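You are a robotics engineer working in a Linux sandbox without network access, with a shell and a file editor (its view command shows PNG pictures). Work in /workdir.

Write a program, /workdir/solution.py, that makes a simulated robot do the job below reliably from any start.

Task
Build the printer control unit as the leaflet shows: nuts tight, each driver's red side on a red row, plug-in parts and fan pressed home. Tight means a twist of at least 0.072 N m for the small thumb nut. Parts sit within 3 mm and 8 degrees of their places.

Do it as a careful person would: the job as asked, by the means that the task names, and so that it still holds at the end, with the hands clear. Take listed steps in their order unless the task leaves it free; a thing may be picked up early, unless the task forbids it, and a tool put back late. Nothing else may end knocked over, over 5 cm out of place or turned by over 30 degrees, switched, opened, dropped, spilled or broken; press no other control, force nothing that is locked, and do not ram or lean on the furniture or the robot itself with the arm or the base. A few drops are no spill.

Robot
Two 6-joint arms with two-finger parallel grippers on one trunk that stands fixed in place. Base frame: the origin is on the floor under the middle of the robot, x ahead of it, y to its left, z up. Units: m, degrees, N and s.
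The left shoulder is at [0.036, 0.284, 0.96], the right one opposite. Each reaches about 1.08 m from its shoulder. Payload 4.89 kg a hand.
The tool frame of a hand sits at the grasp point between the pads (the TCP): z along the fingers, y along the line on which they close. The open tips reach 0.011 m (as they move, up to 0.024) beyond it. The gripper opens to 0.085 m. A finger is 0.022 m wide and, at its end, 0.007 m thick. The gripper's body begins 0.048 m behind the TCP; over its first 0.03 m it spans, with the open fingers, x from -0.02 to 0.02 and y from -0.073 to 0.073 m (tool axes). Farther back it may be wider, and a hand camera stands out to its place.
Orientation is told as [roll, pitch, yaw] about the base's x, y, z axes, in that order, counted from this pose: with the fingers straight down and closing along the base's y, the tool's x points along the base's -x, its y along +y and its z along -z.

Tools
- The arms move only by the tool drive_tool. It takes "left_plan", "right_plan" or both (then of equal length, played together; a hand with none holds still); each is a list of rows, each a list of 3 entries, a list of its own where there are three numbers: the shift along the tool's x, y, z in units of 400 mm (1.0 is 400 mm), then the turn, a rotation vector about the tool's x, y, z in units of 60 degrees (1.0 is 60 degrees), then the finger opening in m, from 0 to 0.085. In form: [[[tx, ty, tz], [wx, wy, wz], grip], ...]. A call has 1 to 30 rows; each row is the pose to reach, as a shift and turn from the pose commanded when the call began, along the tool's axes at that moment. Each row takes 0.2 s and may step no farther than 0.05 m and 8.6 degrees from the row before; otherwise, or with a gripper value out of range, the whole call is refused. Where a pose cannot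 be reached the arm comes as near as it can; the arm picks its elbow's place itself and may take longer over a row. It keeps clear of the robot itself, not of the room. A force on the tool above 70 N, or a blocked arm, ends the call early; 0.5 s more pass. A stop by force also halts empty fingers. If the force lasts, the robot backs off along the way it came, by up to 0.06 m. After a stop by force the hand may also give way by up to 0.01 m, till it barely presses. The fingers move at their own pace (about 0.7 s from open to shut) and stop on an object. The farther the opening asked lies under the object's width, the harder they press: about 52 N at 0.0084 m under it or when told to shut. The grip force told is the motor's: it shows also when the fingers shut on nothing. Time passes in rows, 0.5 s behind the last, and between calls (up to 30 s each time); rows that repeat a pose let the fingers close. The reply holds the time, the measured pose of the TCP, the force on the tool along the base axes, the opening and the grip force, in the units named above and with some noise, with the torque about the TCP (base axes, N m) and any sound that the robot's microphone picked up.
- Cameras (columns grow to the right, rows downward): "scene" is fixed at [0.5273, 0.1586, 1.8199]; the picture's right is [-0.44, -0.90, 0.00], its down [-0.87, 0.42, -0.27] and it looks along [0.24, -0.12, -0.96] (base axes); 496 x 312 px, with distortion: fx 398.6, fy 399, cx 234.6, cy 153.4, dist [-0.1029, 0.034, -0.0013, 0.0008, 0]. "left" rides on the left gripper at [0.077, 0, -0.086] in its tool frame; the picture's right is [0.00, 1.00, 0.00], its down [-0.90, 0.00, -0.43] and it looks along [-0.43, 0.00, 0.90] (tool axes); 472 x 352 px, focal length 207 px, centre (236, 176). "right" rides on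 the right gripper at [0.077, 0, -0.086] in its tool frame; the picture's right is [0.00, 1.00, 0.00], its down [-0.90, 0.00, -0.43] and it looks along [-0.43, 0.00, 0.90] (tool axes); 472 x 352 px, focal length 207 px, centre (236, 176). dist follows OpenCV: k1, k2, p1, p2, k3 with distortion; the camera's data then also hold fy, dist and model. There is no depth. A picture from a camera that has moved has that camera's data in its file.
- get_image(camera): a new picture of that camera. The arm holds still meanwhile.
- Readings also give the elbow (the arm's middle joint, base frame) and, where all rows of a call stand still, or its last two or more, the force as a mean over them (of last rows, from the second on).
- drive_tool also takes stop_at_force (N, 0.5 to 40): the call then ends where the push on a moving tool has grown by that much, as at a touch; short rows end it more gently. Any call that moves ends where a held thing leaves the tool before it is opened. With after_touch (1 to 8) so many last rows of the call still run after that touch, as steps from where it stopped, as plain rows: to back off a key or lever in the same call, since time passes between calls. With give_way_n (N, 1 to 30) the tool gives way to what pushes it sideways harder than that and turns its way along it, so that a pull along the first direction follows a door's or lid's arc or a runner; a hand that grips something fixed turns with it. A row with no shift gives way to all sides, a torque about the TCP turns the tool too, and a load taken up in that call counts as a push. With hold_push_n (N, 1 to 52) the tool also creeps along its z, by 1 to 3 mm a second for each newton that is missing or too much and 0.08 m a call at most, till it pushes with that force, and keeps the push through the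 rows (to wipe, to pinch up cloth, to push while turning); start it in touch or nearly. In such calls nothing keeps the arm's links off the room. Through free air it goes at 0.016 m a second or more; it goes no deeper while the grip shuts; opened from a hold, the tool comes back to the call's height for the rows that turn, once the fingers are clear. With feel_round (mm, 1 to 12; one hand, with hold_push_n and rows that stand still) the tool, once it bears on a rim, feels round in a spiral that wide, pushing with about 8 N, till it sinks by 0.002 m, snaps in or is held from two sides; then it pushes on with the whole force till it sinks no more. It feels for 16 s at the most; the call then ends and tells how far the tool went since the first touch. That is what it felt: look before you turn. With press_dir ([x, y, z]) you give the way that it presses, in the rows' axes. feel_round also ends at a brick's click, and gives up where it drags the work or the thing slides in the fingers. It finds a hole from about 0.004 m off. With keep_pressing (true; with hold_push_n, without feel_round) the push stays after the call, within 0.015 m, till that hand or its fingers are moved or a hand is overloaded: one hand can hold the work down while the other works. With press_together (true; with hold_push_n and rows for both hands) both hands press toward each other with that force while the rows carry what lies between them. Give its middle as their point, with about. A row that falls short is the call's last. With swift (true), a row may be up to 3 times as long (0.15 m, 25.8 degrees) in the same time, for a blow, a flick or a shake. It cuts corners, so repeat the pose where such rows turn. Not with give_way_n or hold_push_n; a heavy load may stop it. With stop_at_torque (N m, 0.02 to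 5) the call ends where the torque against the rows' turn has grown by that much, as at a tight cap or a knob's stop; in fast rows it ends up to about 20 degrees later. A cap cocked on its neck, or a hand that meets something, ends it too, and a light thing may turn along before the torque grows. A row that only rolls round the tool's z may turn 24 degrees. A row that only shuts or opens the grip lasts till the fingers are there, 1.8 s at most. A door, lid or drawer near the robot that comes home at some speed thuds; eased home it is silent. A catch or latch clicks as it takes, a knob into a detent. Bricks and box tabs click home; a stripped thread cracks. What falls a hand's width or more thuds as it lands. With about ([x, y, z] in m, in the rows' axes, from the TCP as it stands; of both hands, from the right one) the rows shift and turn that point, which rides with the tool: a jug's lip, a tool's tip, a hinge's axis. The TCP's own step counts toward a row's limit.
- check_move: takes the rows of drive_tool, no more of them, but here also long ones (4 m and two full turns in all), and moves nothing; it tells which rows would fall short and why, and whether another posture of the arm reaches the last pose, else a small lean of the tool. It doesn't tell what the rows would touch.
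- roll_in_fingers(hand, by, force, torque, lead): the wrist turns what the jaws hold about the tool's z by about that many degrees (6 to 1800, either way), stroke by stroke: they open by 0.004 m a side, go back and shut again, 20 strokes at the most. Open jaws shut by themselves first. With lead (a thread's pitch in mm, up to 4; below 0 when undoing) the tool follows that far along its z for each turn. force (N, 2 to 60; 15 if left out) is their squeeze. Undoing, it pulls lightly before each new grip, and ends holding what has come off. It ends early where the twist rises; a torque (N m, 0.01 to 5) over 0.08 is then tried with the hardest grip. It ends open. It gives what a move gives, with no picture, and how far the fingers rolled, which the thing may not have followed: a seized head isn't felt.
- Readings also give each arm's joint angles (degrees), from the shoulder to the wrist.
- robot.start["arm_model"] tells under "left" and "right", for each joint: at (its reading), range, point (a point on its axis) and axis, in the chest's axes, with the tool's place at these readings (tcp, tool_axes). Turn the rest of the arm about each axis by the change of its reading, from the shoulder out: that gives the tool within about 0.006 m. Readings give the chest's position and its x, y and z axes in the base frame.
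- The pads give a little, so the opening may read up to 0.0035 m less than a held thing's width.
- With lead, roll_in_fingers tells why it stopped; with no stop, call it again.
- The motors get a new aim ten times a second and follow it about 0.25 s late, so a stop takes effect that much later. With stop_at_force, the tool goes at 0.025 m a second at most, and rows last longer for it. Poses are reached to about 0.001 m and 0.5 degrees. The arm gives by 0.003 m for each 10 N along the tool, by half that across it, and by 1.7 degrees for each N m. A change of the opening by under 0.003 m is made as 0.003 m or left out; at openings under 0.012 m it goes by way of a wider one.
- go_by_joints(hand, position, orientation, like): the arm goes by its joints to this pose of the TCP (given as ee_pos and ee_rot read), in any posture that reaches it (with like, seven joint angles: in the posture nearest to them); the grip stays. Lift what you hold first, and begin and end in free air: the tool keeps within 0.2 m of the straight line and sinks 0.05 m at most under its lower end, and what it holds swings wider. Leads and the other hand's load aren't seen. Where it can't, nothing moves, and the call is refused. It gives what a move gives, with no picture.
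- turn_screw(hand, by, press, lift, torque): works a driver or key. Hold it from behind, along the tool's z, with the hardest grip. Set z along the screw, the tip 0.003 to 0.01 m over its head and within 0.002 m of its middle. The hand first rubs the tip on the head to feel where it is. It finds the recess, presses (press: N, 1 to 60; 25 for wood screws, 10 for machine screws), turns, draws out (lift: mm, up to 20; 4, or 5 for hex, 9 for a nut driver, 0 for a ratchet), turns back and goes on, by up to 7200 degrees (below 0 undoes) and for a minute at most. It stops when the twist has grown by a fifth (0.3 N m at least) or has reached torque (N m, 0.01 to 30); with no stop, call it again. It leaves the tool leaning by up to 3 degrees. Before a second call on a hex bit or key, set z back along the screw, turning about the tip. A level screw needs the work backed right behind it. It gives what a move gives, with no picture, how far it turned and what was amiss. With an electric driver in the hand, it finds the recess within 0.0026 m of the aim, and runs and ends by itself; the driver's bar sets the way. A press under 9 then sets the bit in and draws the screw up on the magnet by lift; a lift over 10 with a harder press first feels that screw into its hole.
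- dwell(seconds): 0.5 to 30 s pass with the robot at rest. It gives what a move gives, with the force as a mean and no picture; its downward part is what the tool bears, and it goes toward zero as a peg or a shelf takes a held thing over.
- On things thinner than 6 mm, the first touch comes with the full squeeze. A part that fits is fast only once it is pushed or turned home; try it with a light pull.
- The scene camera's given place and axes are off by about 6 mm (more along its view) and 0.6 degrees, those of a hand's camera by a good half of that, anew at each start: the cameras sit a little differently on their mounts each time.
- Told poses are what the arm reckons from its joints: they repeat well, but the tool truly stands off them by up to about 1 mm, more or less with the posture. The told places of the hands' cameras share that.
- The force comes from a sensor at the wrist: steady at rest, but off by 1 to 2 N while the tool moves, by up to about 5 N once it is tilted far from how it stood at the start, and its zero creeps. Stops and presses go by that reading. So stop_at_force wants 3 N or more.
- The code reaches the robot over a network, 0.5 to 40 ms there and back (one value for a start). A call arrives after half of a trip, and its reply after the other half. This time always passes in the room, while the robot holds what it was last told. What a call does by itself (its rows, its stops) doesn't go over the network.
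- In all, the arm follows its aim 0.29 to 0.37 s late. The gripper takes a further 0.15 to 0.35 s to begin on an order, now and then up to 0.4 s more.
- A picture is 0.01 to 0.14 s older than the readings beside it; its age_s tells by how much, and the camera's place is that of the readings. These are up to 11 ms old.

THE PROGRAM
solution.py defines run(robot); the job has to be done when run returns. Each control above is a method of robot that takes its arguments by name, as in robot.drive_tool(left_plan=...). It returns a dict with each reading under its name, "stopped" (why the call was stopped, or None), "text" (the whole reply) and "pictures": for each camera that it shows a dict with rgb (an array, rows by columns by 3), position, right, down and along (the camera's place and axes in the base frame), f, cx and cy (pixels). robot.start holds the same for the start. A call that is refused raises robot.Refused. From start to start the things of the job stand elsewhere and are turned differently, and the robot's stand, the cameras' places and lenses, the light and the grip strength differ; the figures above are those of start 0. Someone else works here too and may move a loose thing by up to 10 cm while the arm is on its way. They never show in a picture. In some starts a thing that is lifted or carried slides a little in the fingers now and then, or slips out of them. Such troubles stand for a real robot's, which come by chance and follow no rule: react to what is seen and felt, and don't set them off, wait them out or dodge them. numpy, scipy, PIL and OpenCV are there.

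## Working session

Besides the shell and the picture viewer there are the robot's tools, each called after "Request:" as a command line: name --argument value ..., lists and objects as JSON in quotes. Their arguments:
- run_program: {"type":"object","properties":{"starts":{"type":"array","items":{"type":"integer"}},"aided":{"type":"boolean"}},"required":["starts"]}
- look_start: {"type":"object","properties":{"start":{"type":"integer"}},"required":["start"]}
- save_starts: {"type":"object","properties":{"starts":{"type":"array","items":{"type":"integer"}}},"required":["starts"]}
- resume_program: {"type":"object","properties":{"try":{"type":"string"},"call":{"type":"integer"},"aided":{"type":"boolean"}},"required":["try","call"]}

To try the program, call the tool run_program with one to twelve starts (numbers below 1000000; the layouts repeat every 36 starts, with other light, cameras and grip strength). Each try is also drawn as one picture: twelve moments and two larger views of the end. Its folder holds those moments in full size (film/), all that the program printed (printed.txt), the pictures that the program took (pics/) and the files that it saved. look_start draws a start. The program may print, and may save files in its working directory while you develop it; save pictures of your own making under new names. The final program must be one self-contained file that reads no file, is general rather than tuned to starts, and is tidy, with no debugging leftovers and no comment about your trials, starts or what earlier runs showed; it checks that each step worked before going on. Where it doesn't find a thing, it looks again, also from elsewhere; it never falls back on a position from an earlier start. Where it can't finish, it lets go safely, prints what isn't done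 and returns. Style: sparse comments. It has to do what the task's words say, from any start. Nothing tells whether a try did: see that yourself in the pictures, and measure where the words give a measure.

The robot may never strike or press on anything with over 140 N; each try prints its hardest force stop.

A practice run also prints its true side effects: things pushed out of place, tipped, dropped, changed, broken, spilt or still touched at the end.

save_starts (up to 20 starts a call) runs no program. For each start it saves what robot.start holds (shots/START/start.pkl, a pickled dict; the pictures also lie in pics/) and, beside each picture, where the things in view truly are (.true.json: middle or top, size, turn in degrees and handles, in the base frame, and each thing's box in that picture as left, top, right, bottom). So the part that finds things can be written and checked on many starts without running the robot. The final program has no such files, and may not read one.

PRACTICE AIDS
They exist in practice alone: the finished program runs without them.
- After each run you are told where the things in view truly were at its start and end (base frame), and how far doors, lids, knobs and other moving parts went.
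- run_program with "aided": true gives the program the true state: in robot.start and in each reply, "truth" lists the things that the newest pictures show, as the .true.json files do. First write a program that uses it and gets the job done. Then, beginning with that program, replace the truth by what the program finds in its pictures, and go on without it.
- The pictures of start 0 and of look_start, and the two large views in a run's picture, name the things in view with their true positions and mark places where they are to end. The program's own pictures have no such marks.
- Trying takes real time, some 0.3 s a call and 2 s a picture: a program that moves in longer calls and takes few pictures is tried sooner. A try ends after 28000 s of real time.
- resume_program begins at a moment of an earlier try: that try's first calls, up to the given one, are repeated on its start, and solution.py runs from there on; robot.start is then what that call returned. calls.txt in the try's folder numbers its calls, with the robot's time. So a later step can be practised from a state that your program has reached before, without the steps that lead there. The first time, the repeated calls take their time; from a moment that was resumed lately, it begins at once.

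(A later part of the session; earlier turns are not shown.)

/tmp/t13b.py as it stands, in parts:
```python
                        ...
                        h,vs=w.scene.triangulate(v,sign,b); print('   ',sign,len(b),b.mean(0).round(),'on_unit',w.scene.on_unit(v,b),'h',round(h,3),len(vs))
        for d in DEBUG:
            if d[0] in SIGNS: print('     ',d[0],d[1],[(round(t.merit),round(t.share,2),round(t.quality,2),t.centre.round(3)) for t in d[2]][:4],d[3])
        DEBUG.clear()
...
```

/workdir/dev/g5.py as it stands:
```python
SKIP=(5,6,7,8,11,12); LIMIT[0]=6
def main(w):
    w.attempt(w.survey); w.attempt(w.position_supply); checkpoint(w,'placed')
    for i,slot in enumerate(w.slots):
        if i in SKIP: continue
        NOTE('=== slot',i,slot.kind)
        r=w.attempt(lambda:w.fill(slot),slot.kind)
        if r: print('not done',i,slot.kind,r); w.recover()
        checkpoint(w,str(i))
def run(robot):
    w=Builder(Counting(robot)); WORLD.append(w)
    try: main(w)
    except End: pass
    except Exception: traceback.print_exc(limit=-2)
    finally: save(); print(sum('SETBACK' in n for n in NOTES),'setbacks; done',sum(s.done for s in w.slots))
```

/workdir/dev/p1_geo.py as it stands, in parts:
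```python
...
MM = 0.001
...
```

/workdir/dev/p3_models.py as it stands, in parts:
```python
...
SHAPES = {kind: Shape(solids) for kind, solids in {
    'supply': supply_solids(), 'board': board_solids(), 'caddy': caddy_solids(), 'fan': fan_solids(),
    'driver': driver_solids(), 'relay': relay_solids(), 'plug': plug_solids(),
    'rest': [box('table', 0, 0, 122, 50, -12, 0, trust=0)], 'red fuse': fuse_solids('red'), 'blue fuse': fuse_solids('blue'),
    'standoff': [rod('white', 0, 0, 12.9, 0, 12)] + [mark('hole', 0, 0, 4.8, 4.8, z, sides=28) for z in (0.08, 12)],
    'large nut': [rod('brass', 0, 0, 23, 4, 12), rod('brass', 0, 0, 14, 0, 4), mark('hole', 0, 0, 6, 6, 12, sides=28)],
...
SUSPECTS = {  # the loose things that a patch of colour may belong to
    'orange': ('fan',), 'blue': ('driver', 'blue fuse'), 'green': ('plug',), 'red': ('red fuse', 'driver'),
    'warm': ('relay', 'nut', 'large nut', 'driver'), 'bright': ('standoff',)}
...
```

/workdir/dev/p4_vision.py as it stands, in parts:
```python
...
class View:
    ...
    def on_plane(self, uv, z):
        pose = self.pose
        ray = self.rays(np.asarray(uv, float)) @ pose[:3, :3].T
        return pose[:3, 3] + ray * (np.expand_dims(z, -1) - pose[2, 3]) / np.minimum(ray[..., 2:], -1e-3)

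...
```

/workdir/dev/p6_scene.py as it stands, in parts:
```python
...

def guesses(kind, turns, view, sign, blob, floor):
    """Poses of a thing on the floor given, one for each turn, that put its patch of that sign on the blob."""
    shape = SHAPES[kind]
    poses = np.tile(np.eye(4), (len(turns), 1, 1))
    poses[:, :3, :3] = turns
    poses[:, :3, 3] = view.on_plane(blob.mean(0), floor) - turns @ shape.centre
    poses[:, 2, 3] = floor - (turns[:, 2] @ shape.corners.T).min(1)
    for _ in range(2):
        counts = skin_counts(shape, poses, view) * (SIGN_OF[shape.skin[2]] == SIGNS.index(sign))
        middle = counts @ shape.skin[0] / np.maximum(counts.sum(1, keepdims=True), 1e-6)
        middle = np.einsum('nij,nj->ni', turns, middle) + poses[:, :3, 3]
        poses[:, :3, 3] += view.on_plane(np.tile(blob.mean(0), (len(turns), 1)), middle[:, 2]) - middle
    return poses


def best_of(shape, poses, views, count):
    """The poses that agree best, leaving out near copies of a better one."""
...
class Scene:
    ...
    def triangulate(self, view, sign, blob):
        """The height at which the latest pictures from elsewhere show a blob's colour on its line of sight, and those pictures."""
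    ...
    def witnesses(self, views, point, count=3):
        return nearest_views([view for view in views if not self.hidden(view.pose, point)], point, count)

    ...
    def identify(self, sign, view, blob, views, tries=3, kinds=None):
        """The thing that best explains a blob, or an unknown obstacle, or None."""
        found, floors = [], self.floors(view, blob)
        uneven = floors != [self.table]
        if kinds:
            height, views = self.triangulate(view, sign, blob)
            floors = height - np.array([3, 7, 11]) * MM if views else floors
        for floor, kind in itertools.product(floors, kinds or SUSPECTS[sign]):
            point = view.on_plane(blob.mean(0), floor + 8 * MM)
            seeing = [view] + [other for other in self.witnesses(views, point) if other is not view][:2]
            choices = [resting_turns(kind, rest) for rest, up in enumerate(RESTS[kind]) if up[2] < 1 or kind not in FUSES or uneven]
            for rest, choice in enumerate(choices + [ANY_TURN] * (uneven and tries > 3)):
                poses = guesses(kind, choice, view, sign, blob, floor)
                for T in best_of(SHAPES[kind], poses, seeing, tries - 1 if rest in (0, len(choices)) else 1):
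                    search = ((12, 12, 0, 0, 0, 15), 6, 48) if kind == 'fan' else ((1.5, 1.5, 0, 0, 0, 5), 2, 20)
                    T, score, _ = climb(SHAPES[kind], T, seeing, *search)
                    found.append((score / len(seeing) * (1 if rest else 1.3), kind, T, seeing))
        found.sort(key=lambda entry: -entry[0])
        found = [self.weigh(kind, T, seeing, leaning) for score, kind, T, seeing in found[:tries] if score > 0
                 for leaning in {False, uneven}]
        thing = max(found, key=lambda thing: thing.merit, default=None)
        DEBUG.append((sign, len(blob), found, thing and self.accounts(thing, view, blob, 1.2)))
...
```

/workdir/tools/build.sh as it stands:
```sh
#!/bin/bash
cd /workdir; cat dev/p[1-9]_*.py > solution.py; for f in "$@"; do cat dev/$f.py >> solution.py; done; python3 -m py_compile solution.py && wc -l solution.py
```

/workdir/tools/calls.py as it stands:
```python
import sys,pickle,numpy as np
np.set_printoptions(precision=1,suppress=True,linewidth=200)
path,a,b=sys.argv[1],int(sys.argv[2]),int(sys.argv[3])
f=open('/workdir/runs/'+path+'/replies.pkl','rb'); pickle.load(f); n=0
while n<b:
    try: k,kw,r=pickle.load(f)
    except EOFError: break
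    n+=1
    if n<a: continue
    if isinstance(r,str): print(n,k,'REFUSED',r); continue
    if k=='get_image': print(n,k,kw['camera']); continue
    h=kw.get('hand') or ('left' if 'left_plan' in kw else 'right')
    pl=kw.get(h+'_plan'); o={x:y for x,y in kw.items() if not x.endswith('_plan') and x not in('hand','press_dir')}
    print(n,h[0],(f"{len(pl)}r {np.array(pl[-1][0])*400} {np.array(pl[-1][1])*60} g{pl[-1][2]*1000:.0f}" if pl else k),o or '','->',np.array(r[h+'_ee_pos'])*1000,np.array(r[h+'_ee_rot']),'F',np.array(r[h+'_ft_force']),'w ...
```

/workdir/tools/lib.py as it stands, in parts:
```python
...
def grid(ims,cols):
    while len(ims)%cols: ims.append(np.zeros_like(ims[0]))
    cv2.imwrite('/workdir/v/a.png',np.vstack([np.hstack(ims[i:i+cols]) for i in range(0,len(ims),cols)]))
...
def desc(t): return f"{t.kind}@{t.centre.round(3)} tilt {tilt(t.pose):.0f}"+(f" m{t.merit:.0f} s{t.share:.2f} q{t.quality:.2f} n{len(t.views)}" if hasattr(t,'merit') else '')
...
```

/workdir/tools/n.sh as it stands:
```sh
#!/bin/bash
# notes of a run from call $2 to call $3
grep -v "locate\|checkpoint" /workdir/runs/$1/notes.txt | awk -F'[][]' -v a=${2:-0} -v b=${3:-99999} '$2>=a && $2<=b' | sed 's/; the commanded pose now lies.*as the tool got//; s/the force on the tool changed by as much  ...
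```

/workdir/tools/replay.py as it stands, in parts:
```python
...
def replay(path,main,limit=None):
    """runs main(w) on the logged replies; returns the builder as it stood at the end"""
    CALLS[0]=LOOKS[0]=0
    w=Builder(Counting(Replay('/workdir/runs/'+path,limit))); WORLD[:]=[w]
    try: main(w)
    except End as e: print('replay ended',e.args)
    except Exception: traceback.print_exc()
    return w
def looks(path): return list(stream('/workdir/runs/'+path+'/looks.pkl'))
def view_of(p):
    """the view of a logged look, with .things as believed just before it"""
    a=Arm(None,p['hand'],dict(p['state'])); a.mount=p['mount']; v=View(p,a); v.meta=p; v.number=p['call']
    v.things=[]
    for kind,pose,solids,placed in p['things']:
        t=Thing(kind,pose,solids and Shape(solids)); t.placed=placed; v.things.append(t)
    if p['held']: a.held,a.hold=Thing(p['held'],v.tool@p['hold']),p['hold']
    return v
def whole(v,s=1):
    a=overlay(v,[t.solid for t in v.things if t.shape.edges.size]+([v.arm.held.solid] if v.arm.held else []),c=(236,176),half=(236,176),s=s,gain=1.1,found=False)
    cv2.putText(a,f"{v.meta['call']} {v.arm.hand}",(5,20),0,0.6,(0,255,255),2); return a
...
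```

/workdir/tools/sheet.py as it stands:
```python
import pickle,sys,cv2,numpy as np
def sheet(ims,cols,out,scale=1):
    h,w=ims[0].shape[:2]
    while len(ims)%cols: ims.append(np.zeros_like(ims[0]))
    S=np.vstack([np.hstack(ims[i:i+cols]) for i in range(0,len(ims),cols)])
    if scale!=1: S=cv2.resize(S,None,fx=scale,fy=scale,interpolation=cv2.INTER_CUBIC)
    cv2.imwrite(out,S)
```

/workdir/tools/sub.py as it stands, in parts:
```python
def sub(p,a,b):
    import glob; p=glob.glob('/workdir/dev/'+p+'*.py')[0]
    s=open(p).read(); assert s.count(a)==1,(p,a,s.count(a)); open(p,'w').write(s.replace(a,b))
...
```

```bash
cd /workdir && cat tools/sub.py && python3 - <<'E'
exec(open('tools/sub.py').read())
sub('p6','''def guesses(kind, turns, view, sign, blob, floor):
    """Poses of a thing on the floor given, one for each turn, that put its patch of that sign on the blob."""''',
'''def guesses(kind, turns, view, sign, blob, floor, aloft=False):
    """Poses of a thing, one for each turn, that put its patch of that sign on the blob.

    The thing rests on the floor given; if it is aloft, the patch itself is at that height.
    """''')
sub('p6','''np.tile(blob.mean(0), (len(turns), 1)), middle[:, 2]) - middle''','''np.tile(blob.mean(0), (len(turns), 1)), floor if aloft else middle[:, 2]) - middle''')
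sub('p6','''        uneven = floors != [self.table]
        if kinds:
            height, views = self.triangulate(view, sign, blob)
            floors = height - np.array([3, 7, 11]) * MM if views else floors
        for floor, kind in itertools.product(floors, kinds or SUSPECTS[sign]):
            point = view.on_plane(blob.mean(0), floor + 8 * MM)
            seeing = [view] + [other for other in self.witnesses(views, point) if other is not view][:2]
''','''        uneven = floors != [self.table]
        height, partners = self.triangulate(view, sign, blob) if kinds and uneven else (None, [])
        for floor, kind in itertools.product([height] if partners else floors, kinds or SUSPECTS[sign]):
            point = view.on_plane(blob.mean(0), floor + 8 * MM)
            seeing = [view] + (partners[::-1] or [other for other in self.witnesses(views, point) if other is not view])[:2]
''')
sub('p6','poses = guesses(kind, choice, view, sign, blob, floor)\n                for T in best_of(SHAPES[kind], poses, seeing, tries','poses = guesses(kind, choice, view, sign, blob, floor, bool(partners))\n                for T in best_of(SHAPES[kind], poses, seeing, tries')
E
sed -i 's/for d in DEBUG:/for d in list(DEBUG):/; s/if d\[0\] in SIGNS:/if d[0] in ("blue","red"):/; s/^ims=\[\]/ims=[]; DEBUG=[]/' /tmp/t13b.py; python3 /tmp/t13b.py
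```

```text
def sub(p,a,b):
    import glob; p=glob.glob('/workdir/dev/'+p+'*.py')[0]
    s=open(p).read(); assert s.count(a)==1,(p,a,s.count(a)); open(p,'w').write(s.replace(a,b))
def between(p,a,b,new):
    """replaces from the start of a up to the start of b"""
    import glob; p=glob.glob('/workdir/dev/'+p+'*.py')[0]
    s=open(p).read(); assert s.count(a)==1,(p,a,s.count(a)); i=s.index(a); j=s.index(b,i+1) if b else len(s); open(p,'w').write(s[:i]+new+s[j:])
209 uv [215. 143.] dist 0.128 ['driver@[0.861 0.024 0.796] tilt 103 m207 s0.53 q0.47 n1'] 0.6s
    blue 499 [211. 138.] on_unit True h 0.731 0
      blue 499 [(158, 0.52, 0.42, array([0.862, 0.024, 0.787])), (166, 0.56, 0.47, array([0.864, 0.025, 0.786])), (207, 0.53, 0.47, array([0.861, 0.024, 0.796])), (173, 0.51, 0.42, array([0.863, 0.024, 0.791]))] 0.8974358974358975
      blue 44 [(-11, 0.06, 0.25, array([0.891, 0.204, 0.745])), (0, 0.02, 0.28, array([0.89 , 0.204, 0.745])), (-38, 0.04, 0.15, array([0.892, 0.211, 0.738])), (-48, 0.02, 0.2, array([0.892, 0.211, 0.739]))] 0.6818181818181818
      blue 25 [] None
211 uv [173. 266.] dist 0.158 ['other@[ 0.8   -0.218  0.745] tilt 0'] 0.5s
    blue 564 [165. 267.] on_unit True h 0.805 1
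    red 62 [187. 264.] on_unit True h 0.731 0
    red 35 [173. 286.] on_unit True h 0.731 0
      red 62 [(150, 0.65, 0.29, array([0.865, 0.03 , 0.793])), (149, 0.7, 0.33, array([0.866, 0.034, 0.789])), (160, 0.57, 0.24, array([0.863, 0.042, 0.787])), (162, 0.6, 0.21, array([0.864, 0.039, 0.789]))] 0.6774193548387096
213 uv [190.  55.] dist 0.13 ['driver@[0.86  0.029 0.799] tilt 37 m270 s0.83 q0.70 n3'] 0.6s
    blue 687 [179.  53.] on_unit True h 0.807 2
    red 30 [197.  64.] on_unit True h 0.803 0
    warm 81 [207.  42.] on_unit True h 0.789 0
    warm 17 [208.  68.] on_unit True h 0.771 0
      blue 687 [(128, 0.62, 0.24, array([0.862, 0.028, 0.799])), (262, 0.83, 0.59, array([0.86 , 0.029, 0.799])), (134, 0.61, 0.27, array([0.862, 0.029, 0.798])), (270, 0.83, 0.7, array([0.86 , 0.029, 0.799]))] 1.0
      blue 129 [(1, 0.06, 0.0, array([0.891, 0.226, 0.732])), (-41, 0.08, 0.0, array([0.893, 0.226, 0.731])), (-6, 0.03, 0.38, array([0.887, 0.219, 0.739])), (11, 0.08, 0.35, array([0.887, 0.218, 0.739]))] 0.6060606060606061
      blue 53 [] None
      blue 30 [] None
215 uv [214. 143.] dist 0.128 ['driver@[0.86  0.029 0.799] tilt 37 m274 s0.84 q0.71 n3'] 0.6s
    blue 501 [210. 139.] on_unit True h 0.807 2
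      blue 501 [(146, 0.63, 0.26, array([0.861, 0.031, 0.797])), (274, 0.84, 0.71, array([0.86 , 0.029, 0.799])), (141, 0.62, 0.28, array([0.863, 0.03 , 0.797])), (272, 0.84, 0.71, array([0.86 , 0.029, 0.799]))] 1.0
      blue 51 [(3, 0.02, 0.24, array([0.887, 0.205, 0.744])), (10, 0.01, 0.27, array([0.89 , 0.204, 0.746])), (-38, 0.06, 0.22, array([0.892, 0.211, 0.738])), (-58, -0.01, 0.2, array([0.891, 0.211, 0.739]))] 0.7692307692307693
      blue 29 [] None
217 uv [151. 242.] dist 0.155 [] 0.1s
    red 12 [164. 234.] on_unit True h 0.787 0
219 uv [357. 156.] dist 0.13 ['driver@[0.86  0.029 0.798] tilt 42 m194 s0.73 q0.52 n3'] 0.7s
    blue 764 [362. 153.] on_unit True h 0.805 2
    red 40 [354. 174.] on_unit True h 0.801 0
      blue 764 [(-12, 0.42, 0.25, array([0.863, 0.023, 0.803])), (-13, 0.42, 0.25, array([0.863, 0.023, 0.803])), (55, 0.61, 0.2, array([0.86 , 0.028, 0.798])), (194, 0.73, 0.52, array([0.86 , 0.029, 0.798]))] 1.0
      blue 111 [(-30, 0.1, 0.1, array([0.892, 0.288, 0.744])), (6, 0.08, 0.34, array([0.894, 0.288, 0.746])), (21, 0.06, 0.27, array([0.894, 0.281, 0.752])), (27, 0.04, 0.32, array([0.894, 0.28 , 0.753]))] 0.8918918918918919
      blue 93 [(-21, -0.05, 0.75, array([0.895, 0.215, 0.738])), (-31, -0.04, 0.48, array([0.892, 0.211, 0.741])), (10, 0.05, 0.33, array([0.896, 0.207, 0.745])), (-1, 0.05, 0.44, array([0.894, 0.208, 0.744]))] 1.0
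      blue 74 [(-14, 0.12, 0.17, array([0.891, 0.256, 0.738])), (-23, 0.15, 0.17, array([0.891, 0.255, 0.738])), (39, 0.12, 0.28, array([0.894, 0.24 , 0.751])), (4, 0.12, 0.27, array([0.897, 0.237, 0.754]))] 0.8918918918918919
224 uv [435. 494.] dist 0.302 [] 0.0s
```

```bash
cd /workdir && cat /tmp/t21.py; (python3 /tmp/t21.py 1 12 > /tmp/o1.txt 2>&1 &) ; python3 /tmp/t21.py 18 23 2>&1 | tail; sleep 5; cat /tmp/o1.txt | tail; sed -i 's/^SKIP=.*/SKIP=(); LIMIT[0]=12/' dev/g5.py; tools/build.sh debug g5; grep -c . /tmp/d1.txt /tmp/d2.txt; pgrep -af dry.py
```

```text
exec(open('/workdir/tools/layouts.py').read())
for s in map(int,sys.argv[1:]):
    try:
        t0=time.time(); w=cached(s,True); t1=time.time(); site=w.choose_site()
        none=[t.kind for t in w.scene.things if t.kind in FROM_ABOVE and not w.best_grasp([t],lambda *a:0)]
        print(s,'f%.2f b%.3f'%(w.scene.front,w.scene.back),compare(w),'NOSITE' if site is None else (site[:2,3].round(2),len(w.in_the_way(site))),'nograsp',none,'%.0fs'%(t1-t0),flush=True)
    except Exception as e: print(s,'ERR',repr(e),flush=True)
18 f0.63 b0.978 ['ghost fan[ 0.75 -0.26  0.75]', 'ghost plug[0.65 0.13 0.74]', 'ghost plug[0.94 0.24 0.74]'] (array([ 0.74, -0.06]), 0) nograsp ['blue fuse'] 7s
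23 f0.63 b0.982 ['ghost fan[ 0.77 -0.43  0.75]', 'ghost plug[0.68 0.08 0.73]'] (array([ 0.75, -0.14]), 1) nograsp [] 6s
1 f0.63 b0.974 ['off red fuse 6mm yaw-142 tilt88/87', 'ghost fan[ 0.72 -0.16  0.75]'] (array([ 0.83, -0.01]), 1) nograsp ['red fuse'] 7s
2194 solution.py
/tmp/d1.txt:17
/tmp/d2.txt:18
```

```bash
cd /workdir && cat tools/layouts.py; cat /tmp/o1.txt; tail -n 20 /tmp/d1.txt /tmp/d2.txt | cut -c1-200
```

```text
exec(open('/workdir/tools/replay.py').read())
import os
def sweep_looks(s):
    if s<12: return pickle.load(open(f'/workdir/runs/008_start{s}/log.pkl','rb'))[:12]
    return looks(f"{'018' if s<24 else '019'}_start{s}")
def sweep_views(s,w=None):
    L=sweep_looks(s); rd=dict(L[0]['state']); w=w or Builder(type('R',(),dict(start=rd))); views=[]
    for p in L:
        w.arms[0].readings.update(p['state']); v=View(p,w.arms[p['hand']=='right']); v.meta=p; views.append(v)
    return w,views
def cached(s,fresh=False):
    f=f'/tmp/scene{s}.pkl'
    if fresh or not os.path.exists(f):
        w,views=sweep_views(s); w.sweep=lambda:views; w.survey(); sc=w.scene
        pickle.dump(dict(scene={k:v for k,v in vars(sc).items() if k!='things'},mounts=[a.mount for a in w.arms],rd=w.arms[0].readings,truth=truth_in(views),
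           things=[(t.kind,t.pose,t.shape.solids if t.kind=='other' else None,t.placed,t.quality) for t in sc.things]),open(f,'wb'))
    d=pickle.load(open(f,'rb')); w=Builder(type('R',(),dict(start=d['rd']))); vars(w.scene).update(d['scene']); w.truth=d['truth']
    for a,m in zip(w.arms,d['mounts']): a.mount=m
    for kind,pose,solids,placed,q in d['things']:
        t=Thing(kind,pose,solids and Shape(solids)); t.placed,t.quality=placed,q; w.scene.things.append(t)
    return w
def compare(w):
    out=[]; used=set()
    for u in w.truth:
        kind=NAMES.get(u['name'])
        if not kind: continue
        c=[t for t in w.scene.all(kind) if np.linalg.norm((t.centre-u['centre'])[:2])<0.012]
        if not c: out.append(f"MISS {kind}{u['centre'][:2]}"); continue
        t=c[0]; used.add(t); d=np.linalg.norm((t.centre-u['centre'])[:2])/MM; dy=(heading(t.pose)-u['yaw']+180)%360-180
        if kind in('caddy',): dy=(dy+180)%360-180
        if d>3.5 or abs(tilt(t.pose)-u['tilt'])>12 or kind in('supply','board','caddy') and abs(dy)>2: out.append(f"off {kind} {d:.0f}mm yaw{dy:.0f} tilt{tilt(t.pose):.0f}/{u['tilt']}")
    out+=[f'ghost {t.kind}{t.centre.round(2)}' for t in w.scene.things if t not in used and t.kind in FROM_ABOVE]
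    return out
def NOTE(*a): pass
1 f0.63 b0.974 ['off red fuse 6mm yaw-142 tilt88/87', 'ghost fan[ 0.72 -0.16  0.75]'] (array([ 0.83, -0.01]), 1) nograsp ['red fuse'] 7s
12 f0.68 b1.028 ['ghost fan[0.76 0.01 0.75]', 'ghost plug[0.76 0.31 0.74]', 'ghost plug[0.95 0.5  0.74]'] (array([ 0.79, -0.01]), 3) nograsp ['blue fuse'] 7s
==> /tmp/d1.txt <==
14 ok   pass 10 down ['nut', 'standoff', 'driver', 'driver', 'blue fuse'] 29s
16 ok   pass 10 down ['nut', 'standoff', 'nut', 'plug', 'driver', 'driver', 'red fuse', 'fan'] 36s
23 ok   pass 10 down ['standoff', 'board', 'driver', 'red fuse', 'plug', 'plug'] 54s
13 ok   pass 10 down ['fan', 'nut', 'driver', 'blue fuse', 'plug', 'relay'] 30s
15 ok   pass 10 down ['standoff', 'driver', 'driver', 'driver'] 34s
17 ok   pass 10 down ['driver', 'red fuse', 'blue fuse'] 30s
18 ok   pass 9 down ['nut', 'nut', 'DRAG', 'blue fuse', 'plug', 'relay'] 27s
19 ok   pass 10 down ['driver', 'driver', 'driver', 'blue fuse'] 27s
20 ok   pass 10 down ['nut', 'standoff', 'driver', 'driver', 'red fuse', 'relay', 'fan'] 96s
21 ok   pass 10 down ['driver', 'relay', 'plug', 'nut', 'nut', 'driver', 'plug'] 38s
22 ok   pass 10 down ['nut', 'driver', 'driver', 'plug'] 25s
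24 ok   pass 10 down ['nut', 'nut', 'driver', 'relay'] 43s
25 ok   pass 10 down ['nut', 'nut', 'driver', 'nut', 'blue fuse'] 27s
26 ok   pass 10 down ['plug', 'relay'] 24s
27 ok   pass 10 down ['nut', 'standoff', 'relay', 'driver', 'blue fuse', 'plug'] 29s
28 ok   pass 10 down ['nut', 'red fuse', 'driver', 'blue fuse', 'plug'] 28s
31 ok   pass 10 down ['fan', 'driver'] 23s

==> /tmp/d2.txt <==
29 ok   pass 10 down ['red fuse', 'driver', 'plug', 'fan'] 34s
30 ok  {'path room -7 None': 1} pass 10 down ['standoff', 'plug', 'nut', 'nut', 'driver', 'blue fuse'] 35s
33 ok   pass 10 down ['blue fuse', 'driver', 'driver', 'red fuse', 'plug'] 34s
34 ok   pass 10 down ['fan', 'red fuse', 'driver', 'blue fuse', 'plug'] 33s
35 ok   pass 10 down ['standoff', 'driver', 'driver', 'blue fuse'] 37s
0 ok   pass 10 down ['standoff', 'fan', 'driver', 'red fuse', 'relay'] 27s
1 ok   pass 10 down ['relay', 'nut', 'DRAG', 'red fuse', 'blue fuse', 'plug', 'plug'] 67s
2 ok   pass 10 down ['fan', 'driver', 'red fuse', 'plug'] 26s
3 ok   pass 10 down ['standoff', 'fan', 'driver', 'blue fuse', 'plug', 'plug'] 40s
4 ok   pass 10 down ['nut', 'standoff', 'driver', 'driver', 'red fuse'] 30s
5 ok   pass 10 down ['nut', 'standoff', 'standoff', 'driver', 'red fuse', 'driver', 'plug', 'nut', 'driver'] 138s
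6 ok   pass 10 down ['nut', 'driver', 'driver', 'driver', 'plug', 'relay'] 40s
7 ok   pass 10 down ['fan', 'driver', 'relay'] 25s
8 ok   pass 10 down ['standoff', 'fan', 'driver', 'driver', 'plug'] 31s
9 ok   pass 10 down ['fan', 'driver', 'nut', 'driver', 'red fuse', 'blue fuse', 'plug', 'relay'] 28s
10 ok   pass 10 down ['fan', 'nut', 'driver', 'red fuse', 'blue fuse', 'plug'] 26s
11 ok   pass 10 down ['standoff', 'nut', 'nut', 'driver', 'fan', 'nut', 'driver', 'plug'] 28s
12 ok   pass 10 down ['nut', 'relay', 'fan', 'DRAG', 'blue fuse', 'plug'] 35s
```

Request:
run_program --starts '[1,12,18,23]' --aided true

```text
start 1: the program ran to its end; ended at 419 s after 277 calls; force stops 0; side effects: cu board on the floor; picture: runs/020_start1/film.png
truly, at the start (base frame, m): power supply middle [0.87, -0.027, 0.758], turned -98.0 degrees; printer mainboard middle [0.863, -0.295, 0.747], turned -67.0 degrees; nylon standoff middle [0.681, -0.061, 0.736], turned -107.0 degrees; nylon standoff middle [0.711, 0.01, 0.736], turned 8.0 degrees; nylon standoff middle [0.721, 0.224, 0.736], turned 18.0 degrees; nylon standoff middle [0.657, 0.155, 0.736], turned -51.0 degrees; small thumb nut middle [0.691, -0.346, 0.736], turned -62.0 degrees; small thumb nut middle [0.757, -0.238, 0.736], turned 5.0 degrees; small thumb nut middle [0.738, -0.338, 0.736], turned 62.0 degrees; small thumb nut middle [0.701, 0.044, 0.736], turned -78.0 degrees; stepper driver middle [0.762, 0.128, 0.737], turned -14.0 degrees; stepper driver middle [0.728, 0.182, 0.737], turned -62.0 degrees; stepper driver middle [0.733, 0.311, 0.737], turned 32.0 degrees; stepper driver middle [0.788, 0.388, 0.737], turned 11.0 degrees; red fuse middle [0.963, 0.315, 0.732],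 turned 42.0 degrees; blue fuse middle [0.804, 0.228, 0.732], turned 11.0 degrees
truly, at the end (base frame, m): power supply middle [0.826, -0.016, 0.758], turned -98.0 degrees; printer mainboard middle [0.375, -0.477, 0.005], turned -56.0 degrees; nylon standoff middle [0.857, 0.06, 0.772], turned -90.0 degrees; nylon standoff middle [0.797, -0.091, 0.772], turned 34.0 degrees; nylon standoff middle [0.834, -0.096, 0.772], turned 8.0 degrees; nylon standoff middle [0.819, 0.065, 0.772], turned -49.0 degrees; small thumb nut middle [0.691, -0.346, 0.736], turned -62.0 degrees; small thumb nut middle [0.757, -0.238, 0.736], turned 5.0 degrees; small thumb nut middle [0.738, -0.338, 0.736], turned 62.0 degrees; small thumb nut middle [0.701, 0.044, 0.736], turned -78.0 degrees; stepper driver middle [0.762, 0.128, 0.737], turned -14.0 degrees; stepper driver middle [0.728, 0.182, 0.737], turned -62.0 degrees; stepper driver middle [0.733, 0.311, 0.737], turned 32.0 degrees; stepper driver middle [0.788, 0.388, 0.737], turned 11.0 degrees; red fuse middle [0.963, 0.315, 0.732], turned 42.0 degrees; blue fuse middle [0.804, 0.228, 0.732], turned 11.0 degrees
not done 4 board the board is not to be seen
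Traceback (most recent call last):
  File "solution.py", line 2095, in recover
    self.survey()
    ~~~~~~~~~~~^^
  File "solution.py", line 1391, in survey
    raise Setback('the board is not to be seen')
<run_path>.Setback: the board is not to be seen
6 setbacks; done 4

start 12: the program ran to its end; ended at 1334 s after 669 calls; force stops 0; side effects: none; picture: runs/020_start12/film.png
truly, at the start (base frame, m): power supply middle [0.911, 0.069, 0.758], turned -92.0 degrees; printer mainboard middle [0.935, -0.19, 0.747], turned -63.0 degrees; nylon standoff middle [0.805, 0.276, 0.736], turned 161.0 degrees; nylon standoff middle [0.991, 0.43, 0.736], turned -20.0 degrees; nylon standoff middle [0.763, 0.348, 0.736], turned -133.0 degrees; nylon standoff middle [0.768, 0.435, 0.736], turned 102.0 degrees; small thumb nut middle [0.725, 0.162, 0.736], turned 3.0 degrees; small thumb nut middle [0.796, 0.16, 0.736], turned -175.0 degrees; small thumb nut middle [0.791, -0.14, 0.736], turned -61.0 degrees; stepper driver middle [0.936, 0.227, 0.737], turned 67.0 degrees; stepper driver middle [0.785, 0.219, 0.737], turned 13.0 degrees; stepper driver middle [0.826, 0.328, 0.737], turned 92.0 degrees; stepper driver middle [0.784, 0.475, 0.737], turned 4.0 degrees; red fuse middle [0.805, 0.432, 0.732], turned 142.0 degrees; blue fuse middle [0.914, 0.303, 0.737], turned 81.0 degrees; yellow relay middle [0.771, 0.118, 0.737], turned 75.0 degrees
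truly, at the end (base frame, m): power supply middle [0.808, 0.017, 0.758], turned -92.0 degrees; printer mainboard middle [0.935, -0.19, 0.747], turned -63.0 degrees; nylon standoff middle [0.869, 0.129, 0.737], turned -97.0 degrees; nylon standoff middle [0.787, -0.061, 0.772], turned -47.0 degrees; nylon standoff middle [0.792, 0.096, 0.772], turned -95.0 degrees; nylon standoff middle [0.829, 0.095, 0.772], turned 94.0 degrees; small thumb nut middle [0.725, 0.162, 0.736], turned 3.0 degrees; small thumb nut middle [0.777, -0.291, 0.736], turned -18.0 degrees; small thumb nut middle [0.796, 0.16, 0.736], turned -175.0 degrees; small thumb nut middle [0.791, -0.14, 0.736], turned -61.0 degrees; stepper driver middle [0.936, 0.227, 0.737], turned 67.0 degrees; stepper driver middle [0.784, 0.219, 0.737], turned 13.0 degrees; stepper driver middle [0.826, 0.328, 0.737], turned 92.0 degrees; stepper driver middle [0.784, 0.475, 0.737], turned 4.0 degrees; red fuse middle [0.805, 0.432, 0.732], turned 142.0 degrees; blue fuse middle [0.914, 0.303, 0.737], turned 81.0 degrees
not done 3 standoff it could not be made out well enough
Traceback (most recent call last):
  File "solution.py", line 2188, in main
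    checkpoint(w,str(i))
    ~~~~~~~~~~^^^^^^^^^^
  File "solution.py", line 2172, in checkpoint
    if live(): open(f'cp_{name}.py','w').write(f'STATE={base64.b64encode(pickle.dumps(d))!r}\n')
                                                                         ~~~~~~~~~~~~^^^
_pickle.PicklingError: Can't pickle <class '<run_path>.View'>: import of module '<run_path>' failed
7 setbacks; done 3

start 18: the program ran to its end; ended at 2549 s after 851 calls; force stops 0; side effects: none; picture: runs/020_start18/film.png
truly, at the start (base frame, m): power supply middle [0.743, -0.055, 0.758], turned -106.0 degrees; printer mainboard middle [0.893, -0.343, 0.747], turned -97.0 degrees; nylon standoff middle [0.942, 0.162, 0.736], turned -53.0 degrees; nylon standoff middle [0.75, 0.285, 0.736], turned 100.0 degrees; nylon standoff middle [0.89, -0.006, 0.736], turned 86.0 degrees; nylon standoff middle [0.725, 0.246, 0.736], turned -172.0 degrees; small thumb nut middle [0.934, -0.073, 0.736], turned -65.0 degrees; small thumb nut middle [0.953, -0.117, 0.736], turned 126.0 degrees; small thumb nut middle [0.914, -0.115, 0.736], turned -150.0 degrees; small thumb nut middle [0.731, -0.43, 0.736], turned 32.0 degrees; stepper driver middle [0.751, 0.129, 0.737], turned -34.0 degrees; stepper driver middle [0.763, 0.229, 0.737], turned -129.0 degrees; stepper driver middle [0.719, 0.177, 0.737], turned 152.0 degrees; stepper driver middle [0.718, 0.357, 0.737], turned -162.0 degrees; red fuse middle [0.846, 0.156, 0.747], turned 2.0 degrees; blue fuse middle [0.956, 0.014, 0.732], turned -53.0 degrees
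truly, at the end (base frame, m): power supply middle [0.741, -0.054, 0.758], turned -106.0 degrees; printer mainboard middle [0.741, -0.054, 0.783], turned -106.0 degrees; nylon standoff middle [0.745, 0.027, 0.772], turned 176.0 degrees; small thumb nut middle [0.701, -0.125, 0.785], turned -42.0 degrees; small thumb nut middle [0.737, -0.135, 0.786], turned 134.0 degrees; small thumb nut middle [0.782, 0.017, 0.787], turned -124.0 degrees; small thumb nut middle [0.745, 0.027, 0.786], turned 32.0 degrees; stepper driver middle [0.766, -0.021, 0.793], turned -106.0 degrees; stepper driver middle [0.744, -0.096, 0.793], turned -106.0 degrees; stepper driver middle [0.752, -0.07, 0.793], turned -106.0 degrees; stepper driver middle [0.759, -0.046, 0.793], turned -107.0 degrees; red fuse middle [0.762, 0.115, 0.759], turned 68.0 degrees; blue fuse middle [0.956, 0.014, 0.732], turned -53.0 degrees; yellow relay middle [0.913, 0.353, 0.737], turned -57.0 degrees; green terminal plug middle [0.654, 0.132, 0.736], turned 20.0 degrees; green terminal plug middle [0.939, 0.239, 0.736], turned 158.0 degrees
not done 6 nut it cannot be set in as it is held
12 setbacks; done 12

start 23: the program ran to its end; ended at 1797 s after 627 calls; force stops 0; side effects: none; picture: runs/020_start23/film.png
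truly, at the start (base frame, m): power supply middle [0.79, -0.226, 0.758], turned 94.0 degrees; printer mainboard middle [0.924, -0.403, 0.747], turned -98.0 degrees; nylon standoff middle [0.65, -0.351, 0.736], turned 29.0 degrees; nylon standoff middle [0.881, -0.179, 0.736], turned -174.0 degrees; nylon standoff middle [0.705, -0.054, 0.736], turned -151.0 degrees; nylon standoff middle [0.896, -0.233, 0.736], turned 143.0 degrees; small thumb nut middle [0.673, -0.421, 0.736], turned -8.0 degrees; small thumb nut middle [0.684, -0.55, 0.736], turned -2.0 degrees; small thumb nut middle [0.662, -0.212, 0.736], turned 92.0 degrees; small thumb nut middle [0.894, -0.543, 0.736], turned -176.0 degrees; stepper driver middle [0.805, 0.203, 0.737], turned -101.0 degrees; stepper driver middle [0.926, 0.167, 0.737], turned -178.0 degrees; stepper driver middle [0.754, 0.196, 0.737], turned -78.0 degrees; stepper driver middle [0.777, 0.079, 0.737], turned 141.0 degrees; blue fuse middle [0.732, 0.006, 0.732], turned -170.0 degrees; yellow relay middle [0.694, 0.125, 0.737], turned 172.0 degrees
truly, at the end (base frame, m): power supply middle [0.747, -0.152, 0.758], turned 92.0 degrees; printer mainboard middle [0.747, -0.152, 0.783], turned 92.0 degrees; nylon standoff middle [0.725, -0.074, 0.772], turned 77.0 degrees; nylon standoff middle [0.73, -0.231, 0.772], turned 142.0 degrees; small thumb nut middle [0.725, -0.074, 0.786], turned 19.0 degrees; small thumb nut middle [0.731, -0.232, 0.785], turned -28.0 degrees; small thumb nut middle [0.763, -0.073, 0.787], turned 150.0 degrees; small thumb nut middle [0.769, -0.23, 0.786], turned -150.0 degrees; stepper driver middle [0.805, 0.203, 0.737], turned -101.0 degrees; stepper driver middle [0.926, 0.167, 0.737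], turned -178.0 degrees; stepper driver middle [0.734, -0.191, 0.797], turned 92.0 degrees; stepper driver middle [0.777, 0.079, 0.737], turned 141.0 degrees; red fuse middle [0.922, -0.09, 0.732], turned -6.0 degrees; blue fuse middle [0.732, 0.006, 0.732], turned -170.0 degrees; yellow relay middle [0.694, 0.125, 0.737], turned 172.0 degrees; green terminal plug middle [0.919, -0.186, 0.736], turned 59.0 degrees
not done 7 nut it does not keep still in the fingers
12 setbacks; done 8
```

```bash
cd /workdir; tools/n.sh 020_start1 0 400 | tail -60
```

```text
[26] site [ 0.8251 -0.012   0.7298] ['relay']
[32] descent relay pass lowest True touched True early -0.3 [ 0.  -0.1  1.3]
[34] grip width 15.9 of 16.2
[45] descent supply set lowest False touched False early -0.1 [0.1 0.  0.4]
[46] grip width 11.8 of 12.0
[47] dragged [ 4.4 -4.1 -0.2] 11.799999999999999
[51] === slot 0 standoff
[57] descent standoff set lowest False touched False early -0.4 [-0.5 -0.1  0. ]
[58] grip width 12.9 of 12.9
[61] hold standoff 16 q [0.35, 0.18, 0.08, 0.37, 0.28, 0.31] moved [ 0.51 -0.    0.22] [-0. -0.  0.]
[63] hold standoff 17 q [0.43, 0.12, 0.05, 0.44, 0.37, 0.35] moved [ 0.04 -0.02  0.1 ] [-0. -0. -0.]
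[64] touch standoff 0.0 rise -0.2 [-0.1 -0. ]
[66] === slot 1 standoff
[71] descent standoff set lowest False touched False early -0.1 [-0.4  0.2  0.3]
[72] grip width 12.9 of 12.9
[75] hold standoff 19 q [0.48, 0.19, 0.04, 0.51, 0.42, 0.39] moved [ 0.3  -0.02  0.14] [-0. -0. -0.]
[77] hold standoff 20 q [0.67, 0.18, 0.18, 0.67, 0.61, 0.57] moved [ 0.06 -0.    0.07] [-0.  0. -0.]
[78] touch standoff 0.0 rise -0.1 [-0.3  0.2]
[80] === slot 2 standoff
[85] descent standoff set lowest False touched False early -0.3 [0.1 0.2 0.1]
[86] grip width 12.9 of 12.9
[89] hold standoff 22 q [0.61, 0.49, 0.62, 0.63, 0.53, 0.54] moved [-0.02 -0.02  0.11] [-0. -0. -0.]
[91] hold standoff 23 q [0.59, 0.09, 0.04, 0.58, 0.57, 0.48] moved [0.14 0.01 0.08] [-0. -0.  0.]
[93] touch standoff 0.0 rise 0.0 [-0.5  0. ]
[95] === slot 3 standoff
[101] descent standoff set lowest False touched False early -0.2 [ 0.5 -0.4  0. ]
[102] grip width 12.9 of 12.9
[105] hold standoff 25 q [0.35, 0.26, 0.1, 0.34, 0.39, 0.28] moved [-0.06  0.03 -0.02] [-0.  0.  0.]
[107] hold standoff 26 q [0.38, 0.11, 0.1, 0.39, 0.41, 0.32] moved [-0.18  0.    0.05] [0. 0. 0.]
[108] touch standoff 0.0 rise -0.6 [-0.4 -0.2]
[110] === slot 4 board
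[115] descent board set lowest False touched False early -0.4 [-0.3 -0.5  0.2]
[116] grip width 55.9 of 56.0
[119] SETBACK board Setback('it slipped from the fingers') check_grip
[120] lost board
[135]    |  ['heard: thud, thud, thud']
[147] SETBACK board Setback('the board is not to be seen') survey
[173] SETBACK board Setback('the board is not to be seen') survey
[199] SETBACK board Setback('the board is not to be seen') survey
[225] SETBACK board Setback('the board is not to be seen') survey
[251] SETBACK board Setback('the board is not to be seen') survey
[277] memory MB 569 cpu 27
```

View /workdir/runs/020_start1/film.png

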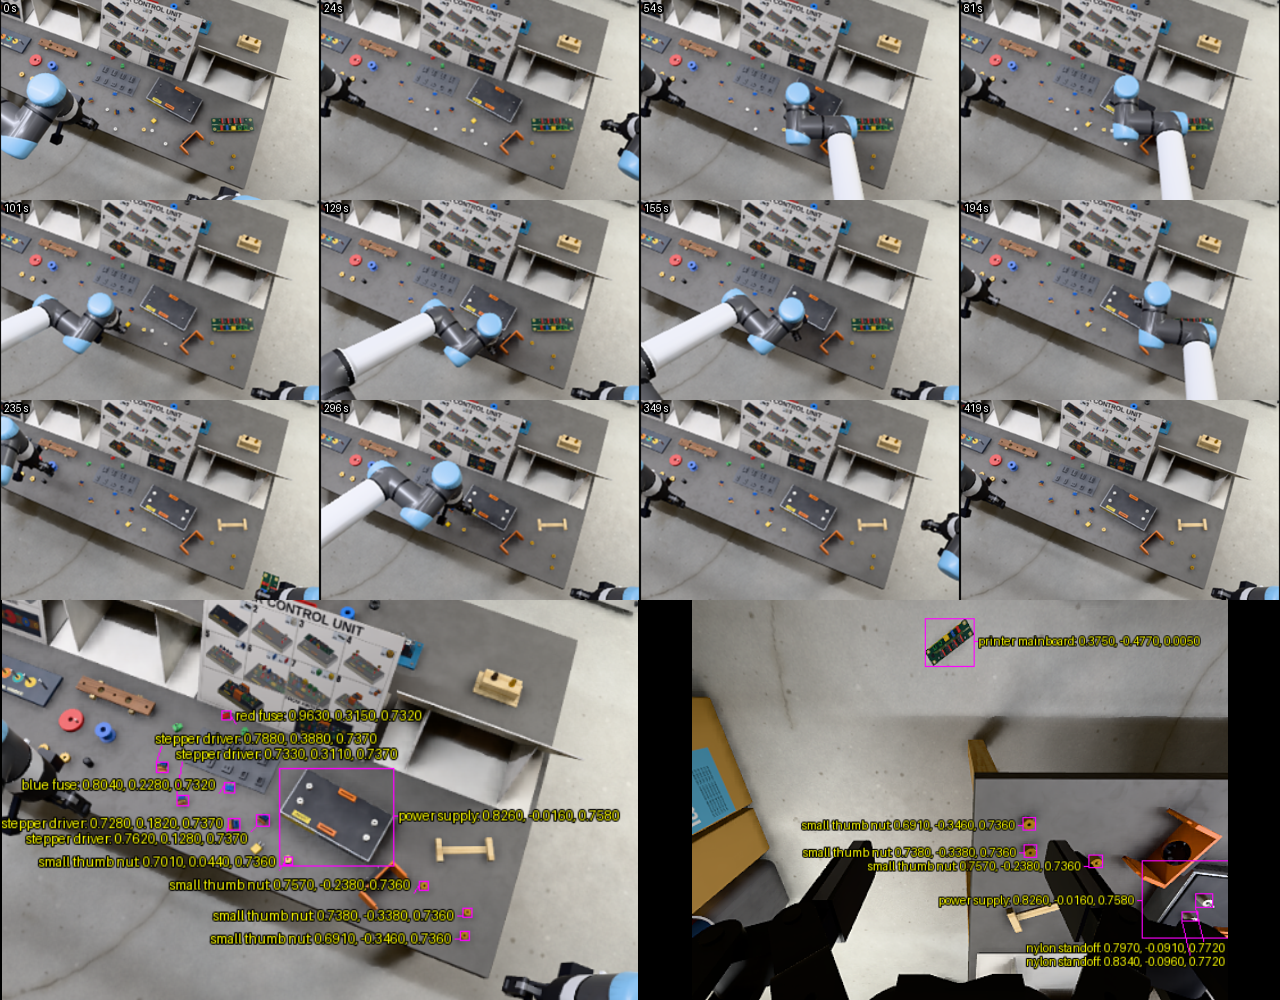

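```bash
cd /workdir && python3 tools/calls.py 020_start1 114 124 | cut -c1-220; echo; tools/n.sh 020_start12 0 700 | grep -v "^.*hold \|grip width" | tail -70
```

```text
114 r 1r [ 0.  0. -0.] [0. 0. 0.] g70  -> [ 863.2 -295.2  778.1] [ -0.1   0.3 112.9] F [-0.2 -0.1  0.2] w70.3 t 211.6  
115 r 6r [-0.1 -0.3 18.9] [-0.1  0.  -0.1] g70 {'stop_at_force': 4} -> [ 863.9 -295.1  758.8] [ -0.1   0.3 112.9] F [-0.3 -0.5  0.2] w70.3 t 213.4  
116 r 1r [0. 0. 0.] [0. 0. 0.] g0  -> [ 863.9 -295.1  759.1] [ -0.1   0.3 113.3] F [-0.4 -0.2  0.4] w55.9 t 215.3  
117 r 5r [  0.  -0. -27.] [ 0.  0. -0.] g0 {'stop_at_force': 6} -> [ 863.5 -294.6  785.6] [ -0.1   0.3 113.3] F [-0.2 -0.1 -0.8] w55.9 t 217.0  
118 r 23r [-270.1  -76.9  -27. ] [-0.3 -0.4 31.6] g0  -> [828.3 -15.4 811.6] [ 0.1  0.1 81.6] F [-0.3 -0.3 -0.2] w50.3 t 222.3  
119 get_image right
120 r 4r [ -0.   0. -30.] [-0. -0. -0.] g0  -> [828.5 -16.1 841.2] [ 0.1  0.1 81.6] F [ 0.1 -0.6 -1.3] w50.3 t 223.8  
121 r 19r [452.9 164.3 -87.5] [ 0.  -0.2 81.6] g0  -> [ 599.2 -440.2  927.9] [ 0.3  0.1 -0.1] F [-0.1  0.1 -0.6] w50.3 t 228.3  
122 l 11r [-129.4 -350.9   29.6] [-0.3  0.2  0.2] g85  -> [728.5  89.3 899.2] [ 0.2  0.2 -0.2] F [ 0.5 -0.2 -0.7] w85.1 t 231.1  
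123 get_image left
124 l 7r [ -0.8 200.7  -0.1] [ 0.2 -0.2 -0.2] g85  -> [730.3 289.9 899.3] [-0.1  0.1  0.2] F [ 0.3 -0.6 -0.6] w85.1 t 233.2  

[120] === slot 3 standoff
[124] gone standoff
[132] gone standoff
[142] gone standoff
[150] gone standoff
[158] gone standoff
[166] gone standoff
[176] gone standoff
[184] gone standoff
[192] gone standoff
[202] gone standoff
[210] gone standoff
[216] SETBACK standoff Setback('it could not be made out well enough') pick
[218] gone standoff
[226] gone standoff
[234] gone standoff
[244] gone standoff
[252] gone standoff
[260] gone standoff
[270] gone standoff
[278] gone standoff
[288] gone standoff
[300] SETBACK standoff Setback('it could not be made out well enough') pick
[307] gone standoff
[315] gone standoff
[323] gone standoff
[341] gone standoff
[349] gone standoff
[357] gone standoff
[365] SETBACK standoff Setback('it could not be made out well enough') pick
[367] gone standoff
[375] gone standoff
[385] gone standoff
[393] gone standoff
[401] gone standoff
[409] gone standoff
[417] gone standoff
[427] gone standoff
[435] gone standoff
[443] gone standoff
[451] gone standoff
[459] gone standoff
[465] SETBACK standoff Setback('it could not be made out well enough') pick
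[467] gone standoff
[475] gone standoff
[483] gone standoff
[491] gone standoff
[499] gone standoff
[507] gone standoff
[517] gone standoff
[525] gone standoff
[535] gone standoff
[543] gone standoff
[551] gone standoff
[559] gone standoff
[565] SETBACK standoff Setback('it could not be made out well enough') pick
[567] gone standoff
[575] gone standoff
[585] gone standoff
[593] gone standoff
[601] gone standoff
[609] gone standoff
[619] gone standoff
[627] gone standoff
[637] gone standoff
[645] gone standoff
[653] gone standoff
[661] gone standoff
[669] SETBACK standoff Setback('it could not be made out well enough') pick
[669] memory MB 328 cpu 383
```

```bash
cd /workdir && cat > /tmp/a1.py <<'E'
exec(open('/workdir/tools/replay.py').read())
ims=[]
for p in looks('020_start1'):
    if p['call'] in (112,119): ims.append(whole(view_of(p)))
for p in looks('020_start12'):
    if 120<p['call']<133: ims.append(whole(view_of(p))); print(p['call'],[desc(t) for t in view_of(p).things if t.kind=='standoff' and not t.placed])
grid(ims,3)
E
python3 /tmp/a1.py; sed -n 1,200p tools/lib.py | grep -n "^def " ; tools/n.sh 020_start12 0 122 | head -40
```

```text
122 ['standoff@[0.869 0.128 0.737] tilt 90']
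124 ['standoff@[0.869 0.128 0.737] tilt 90']
126 []
128 []
130 []
132 ['standoff@[0.868 0.13  0.737] tilt 91']
6:def load(path):
15:def overlay(view,things,c=None,half=60,s=4,gain=1.3,found=True,flip=True):
31:def signmap(v):
35:def raw(v): return np.ascontiguousarray(np.clip(v.rgb,0,255).astype(np.uint8)[::-1,::-1,::-1])
38:def truth_of(v):
41:def grid(ims,cols):
44:def offline(path):
48:def truth_in(views):
54:def tilt(T): return np.degrees(np.arccos(np.clip(T[2,2],-1,1)))
55:def desc(t): return f"{t.kind}@{t.centre.round(3)} tilt {tilt(t.pose):.0f}"+(f" m{t.merit:.0f} s{t.share:.2f} q{t.quality:.2f} n{len(t.views)}" if hasattr(t,'merit') else '')
56:def last(): return sorted(glob.glob('/workdir/runs/*'))[-1]
57:def inhand(v,half=45,s=4,hold=None,**k):
[26] site [0.806  0.0085 0.7303] ['fan', 'relay']
[31] descent relay pass lowest True touched True early -0.8 [0.6 0.4 0.9]
[33] grip width 16.1 of 16.2
[46] descent fan pass lowest False touched False early -0.1 [-0.7  0.3  0.1]
[47] grip width 6.0 of 5.5
[60] descent supply set lowest False touched False early -0.0 [0.6 1.1 0.7]
[61] grip width 12.0 of 12.0
[62] dragged [4.1 4.2 0.2] 12.0
[66] === slot 0 standoff
[71] descent standoff set lowest False touched False early -0.4 [1.  0.6 0.9]
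[72] grip width 12.9 of 12.9
[74]    | stopped in row 10: the held thing left the tool 
[74] SETBACK standoff Setback('the left arm did not arrive: stopped in row 10: the held thing left the tool; the commanded pose is now the measured one') travel
[74] lost standoff
[81] descent standoff set lowest False touched False early -0.3 [0.4 0.6 0.4]
[82] grip width 12.9 of 12.9
[85] hold standoff 19 q [0.49, 0.27, 0.15, 0.55, 0.47, 0.41] moved [ 0.11 -0.03  0.15] [-0. -0.  0.]
[87] hold standoff 20 q [0.48, 0.27, 0.09, 0.51, 0.47, 0.38] moved [-0.05 -0.02  0.08] [-0.  0.  0.]
[88] touch standoff 0.0 rise 0.1 [0.2 0.1]
[90] === slot 1 standoff
[95] descent standoff set lowest False touched False early -0.1 [0.2 0.8 0. ]
[96] grip width 12.9 of 12.9
[99] hold standoff 22 q [0.54, 0.29, 0.17, 0.58, 0.48, 0.48] moved [0.1  0.03 0.15] [ 0. -0. -0.]
[101] hold standoff 23 q [0.49, 0.25, 0.23, 0.29, 0.4, 0.44] moved [-0.1   0.06 -0.06] [ 0. -0.  0.]
[103] touch standoff 0.0 rise -0.2 [ 0.  -0.3]
[105] === slot 2 standoff
[110] descent standoff set lowest False touched False early 0.2 [ 0.1  0.2 -0.2]
[111] grip width 12.9 of 12.9
[115] hold standoff 25 q [0.49, 0.21, 0.49, 0.51, 0.47, 0.45] moved [0.11 0.07 0.  ] [0. 0. 0.]
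[117] hold standoff 26 q [0.48, 0.22, 0.5, 0.25, 0.41, 0.43] moved [-0.12  0.05  0.02] [ 0. -0.  0.]
[118] touch standoff 0.0 rise -0.5 [-0.4 -0.1]
[120] === slot 3 standoff
```

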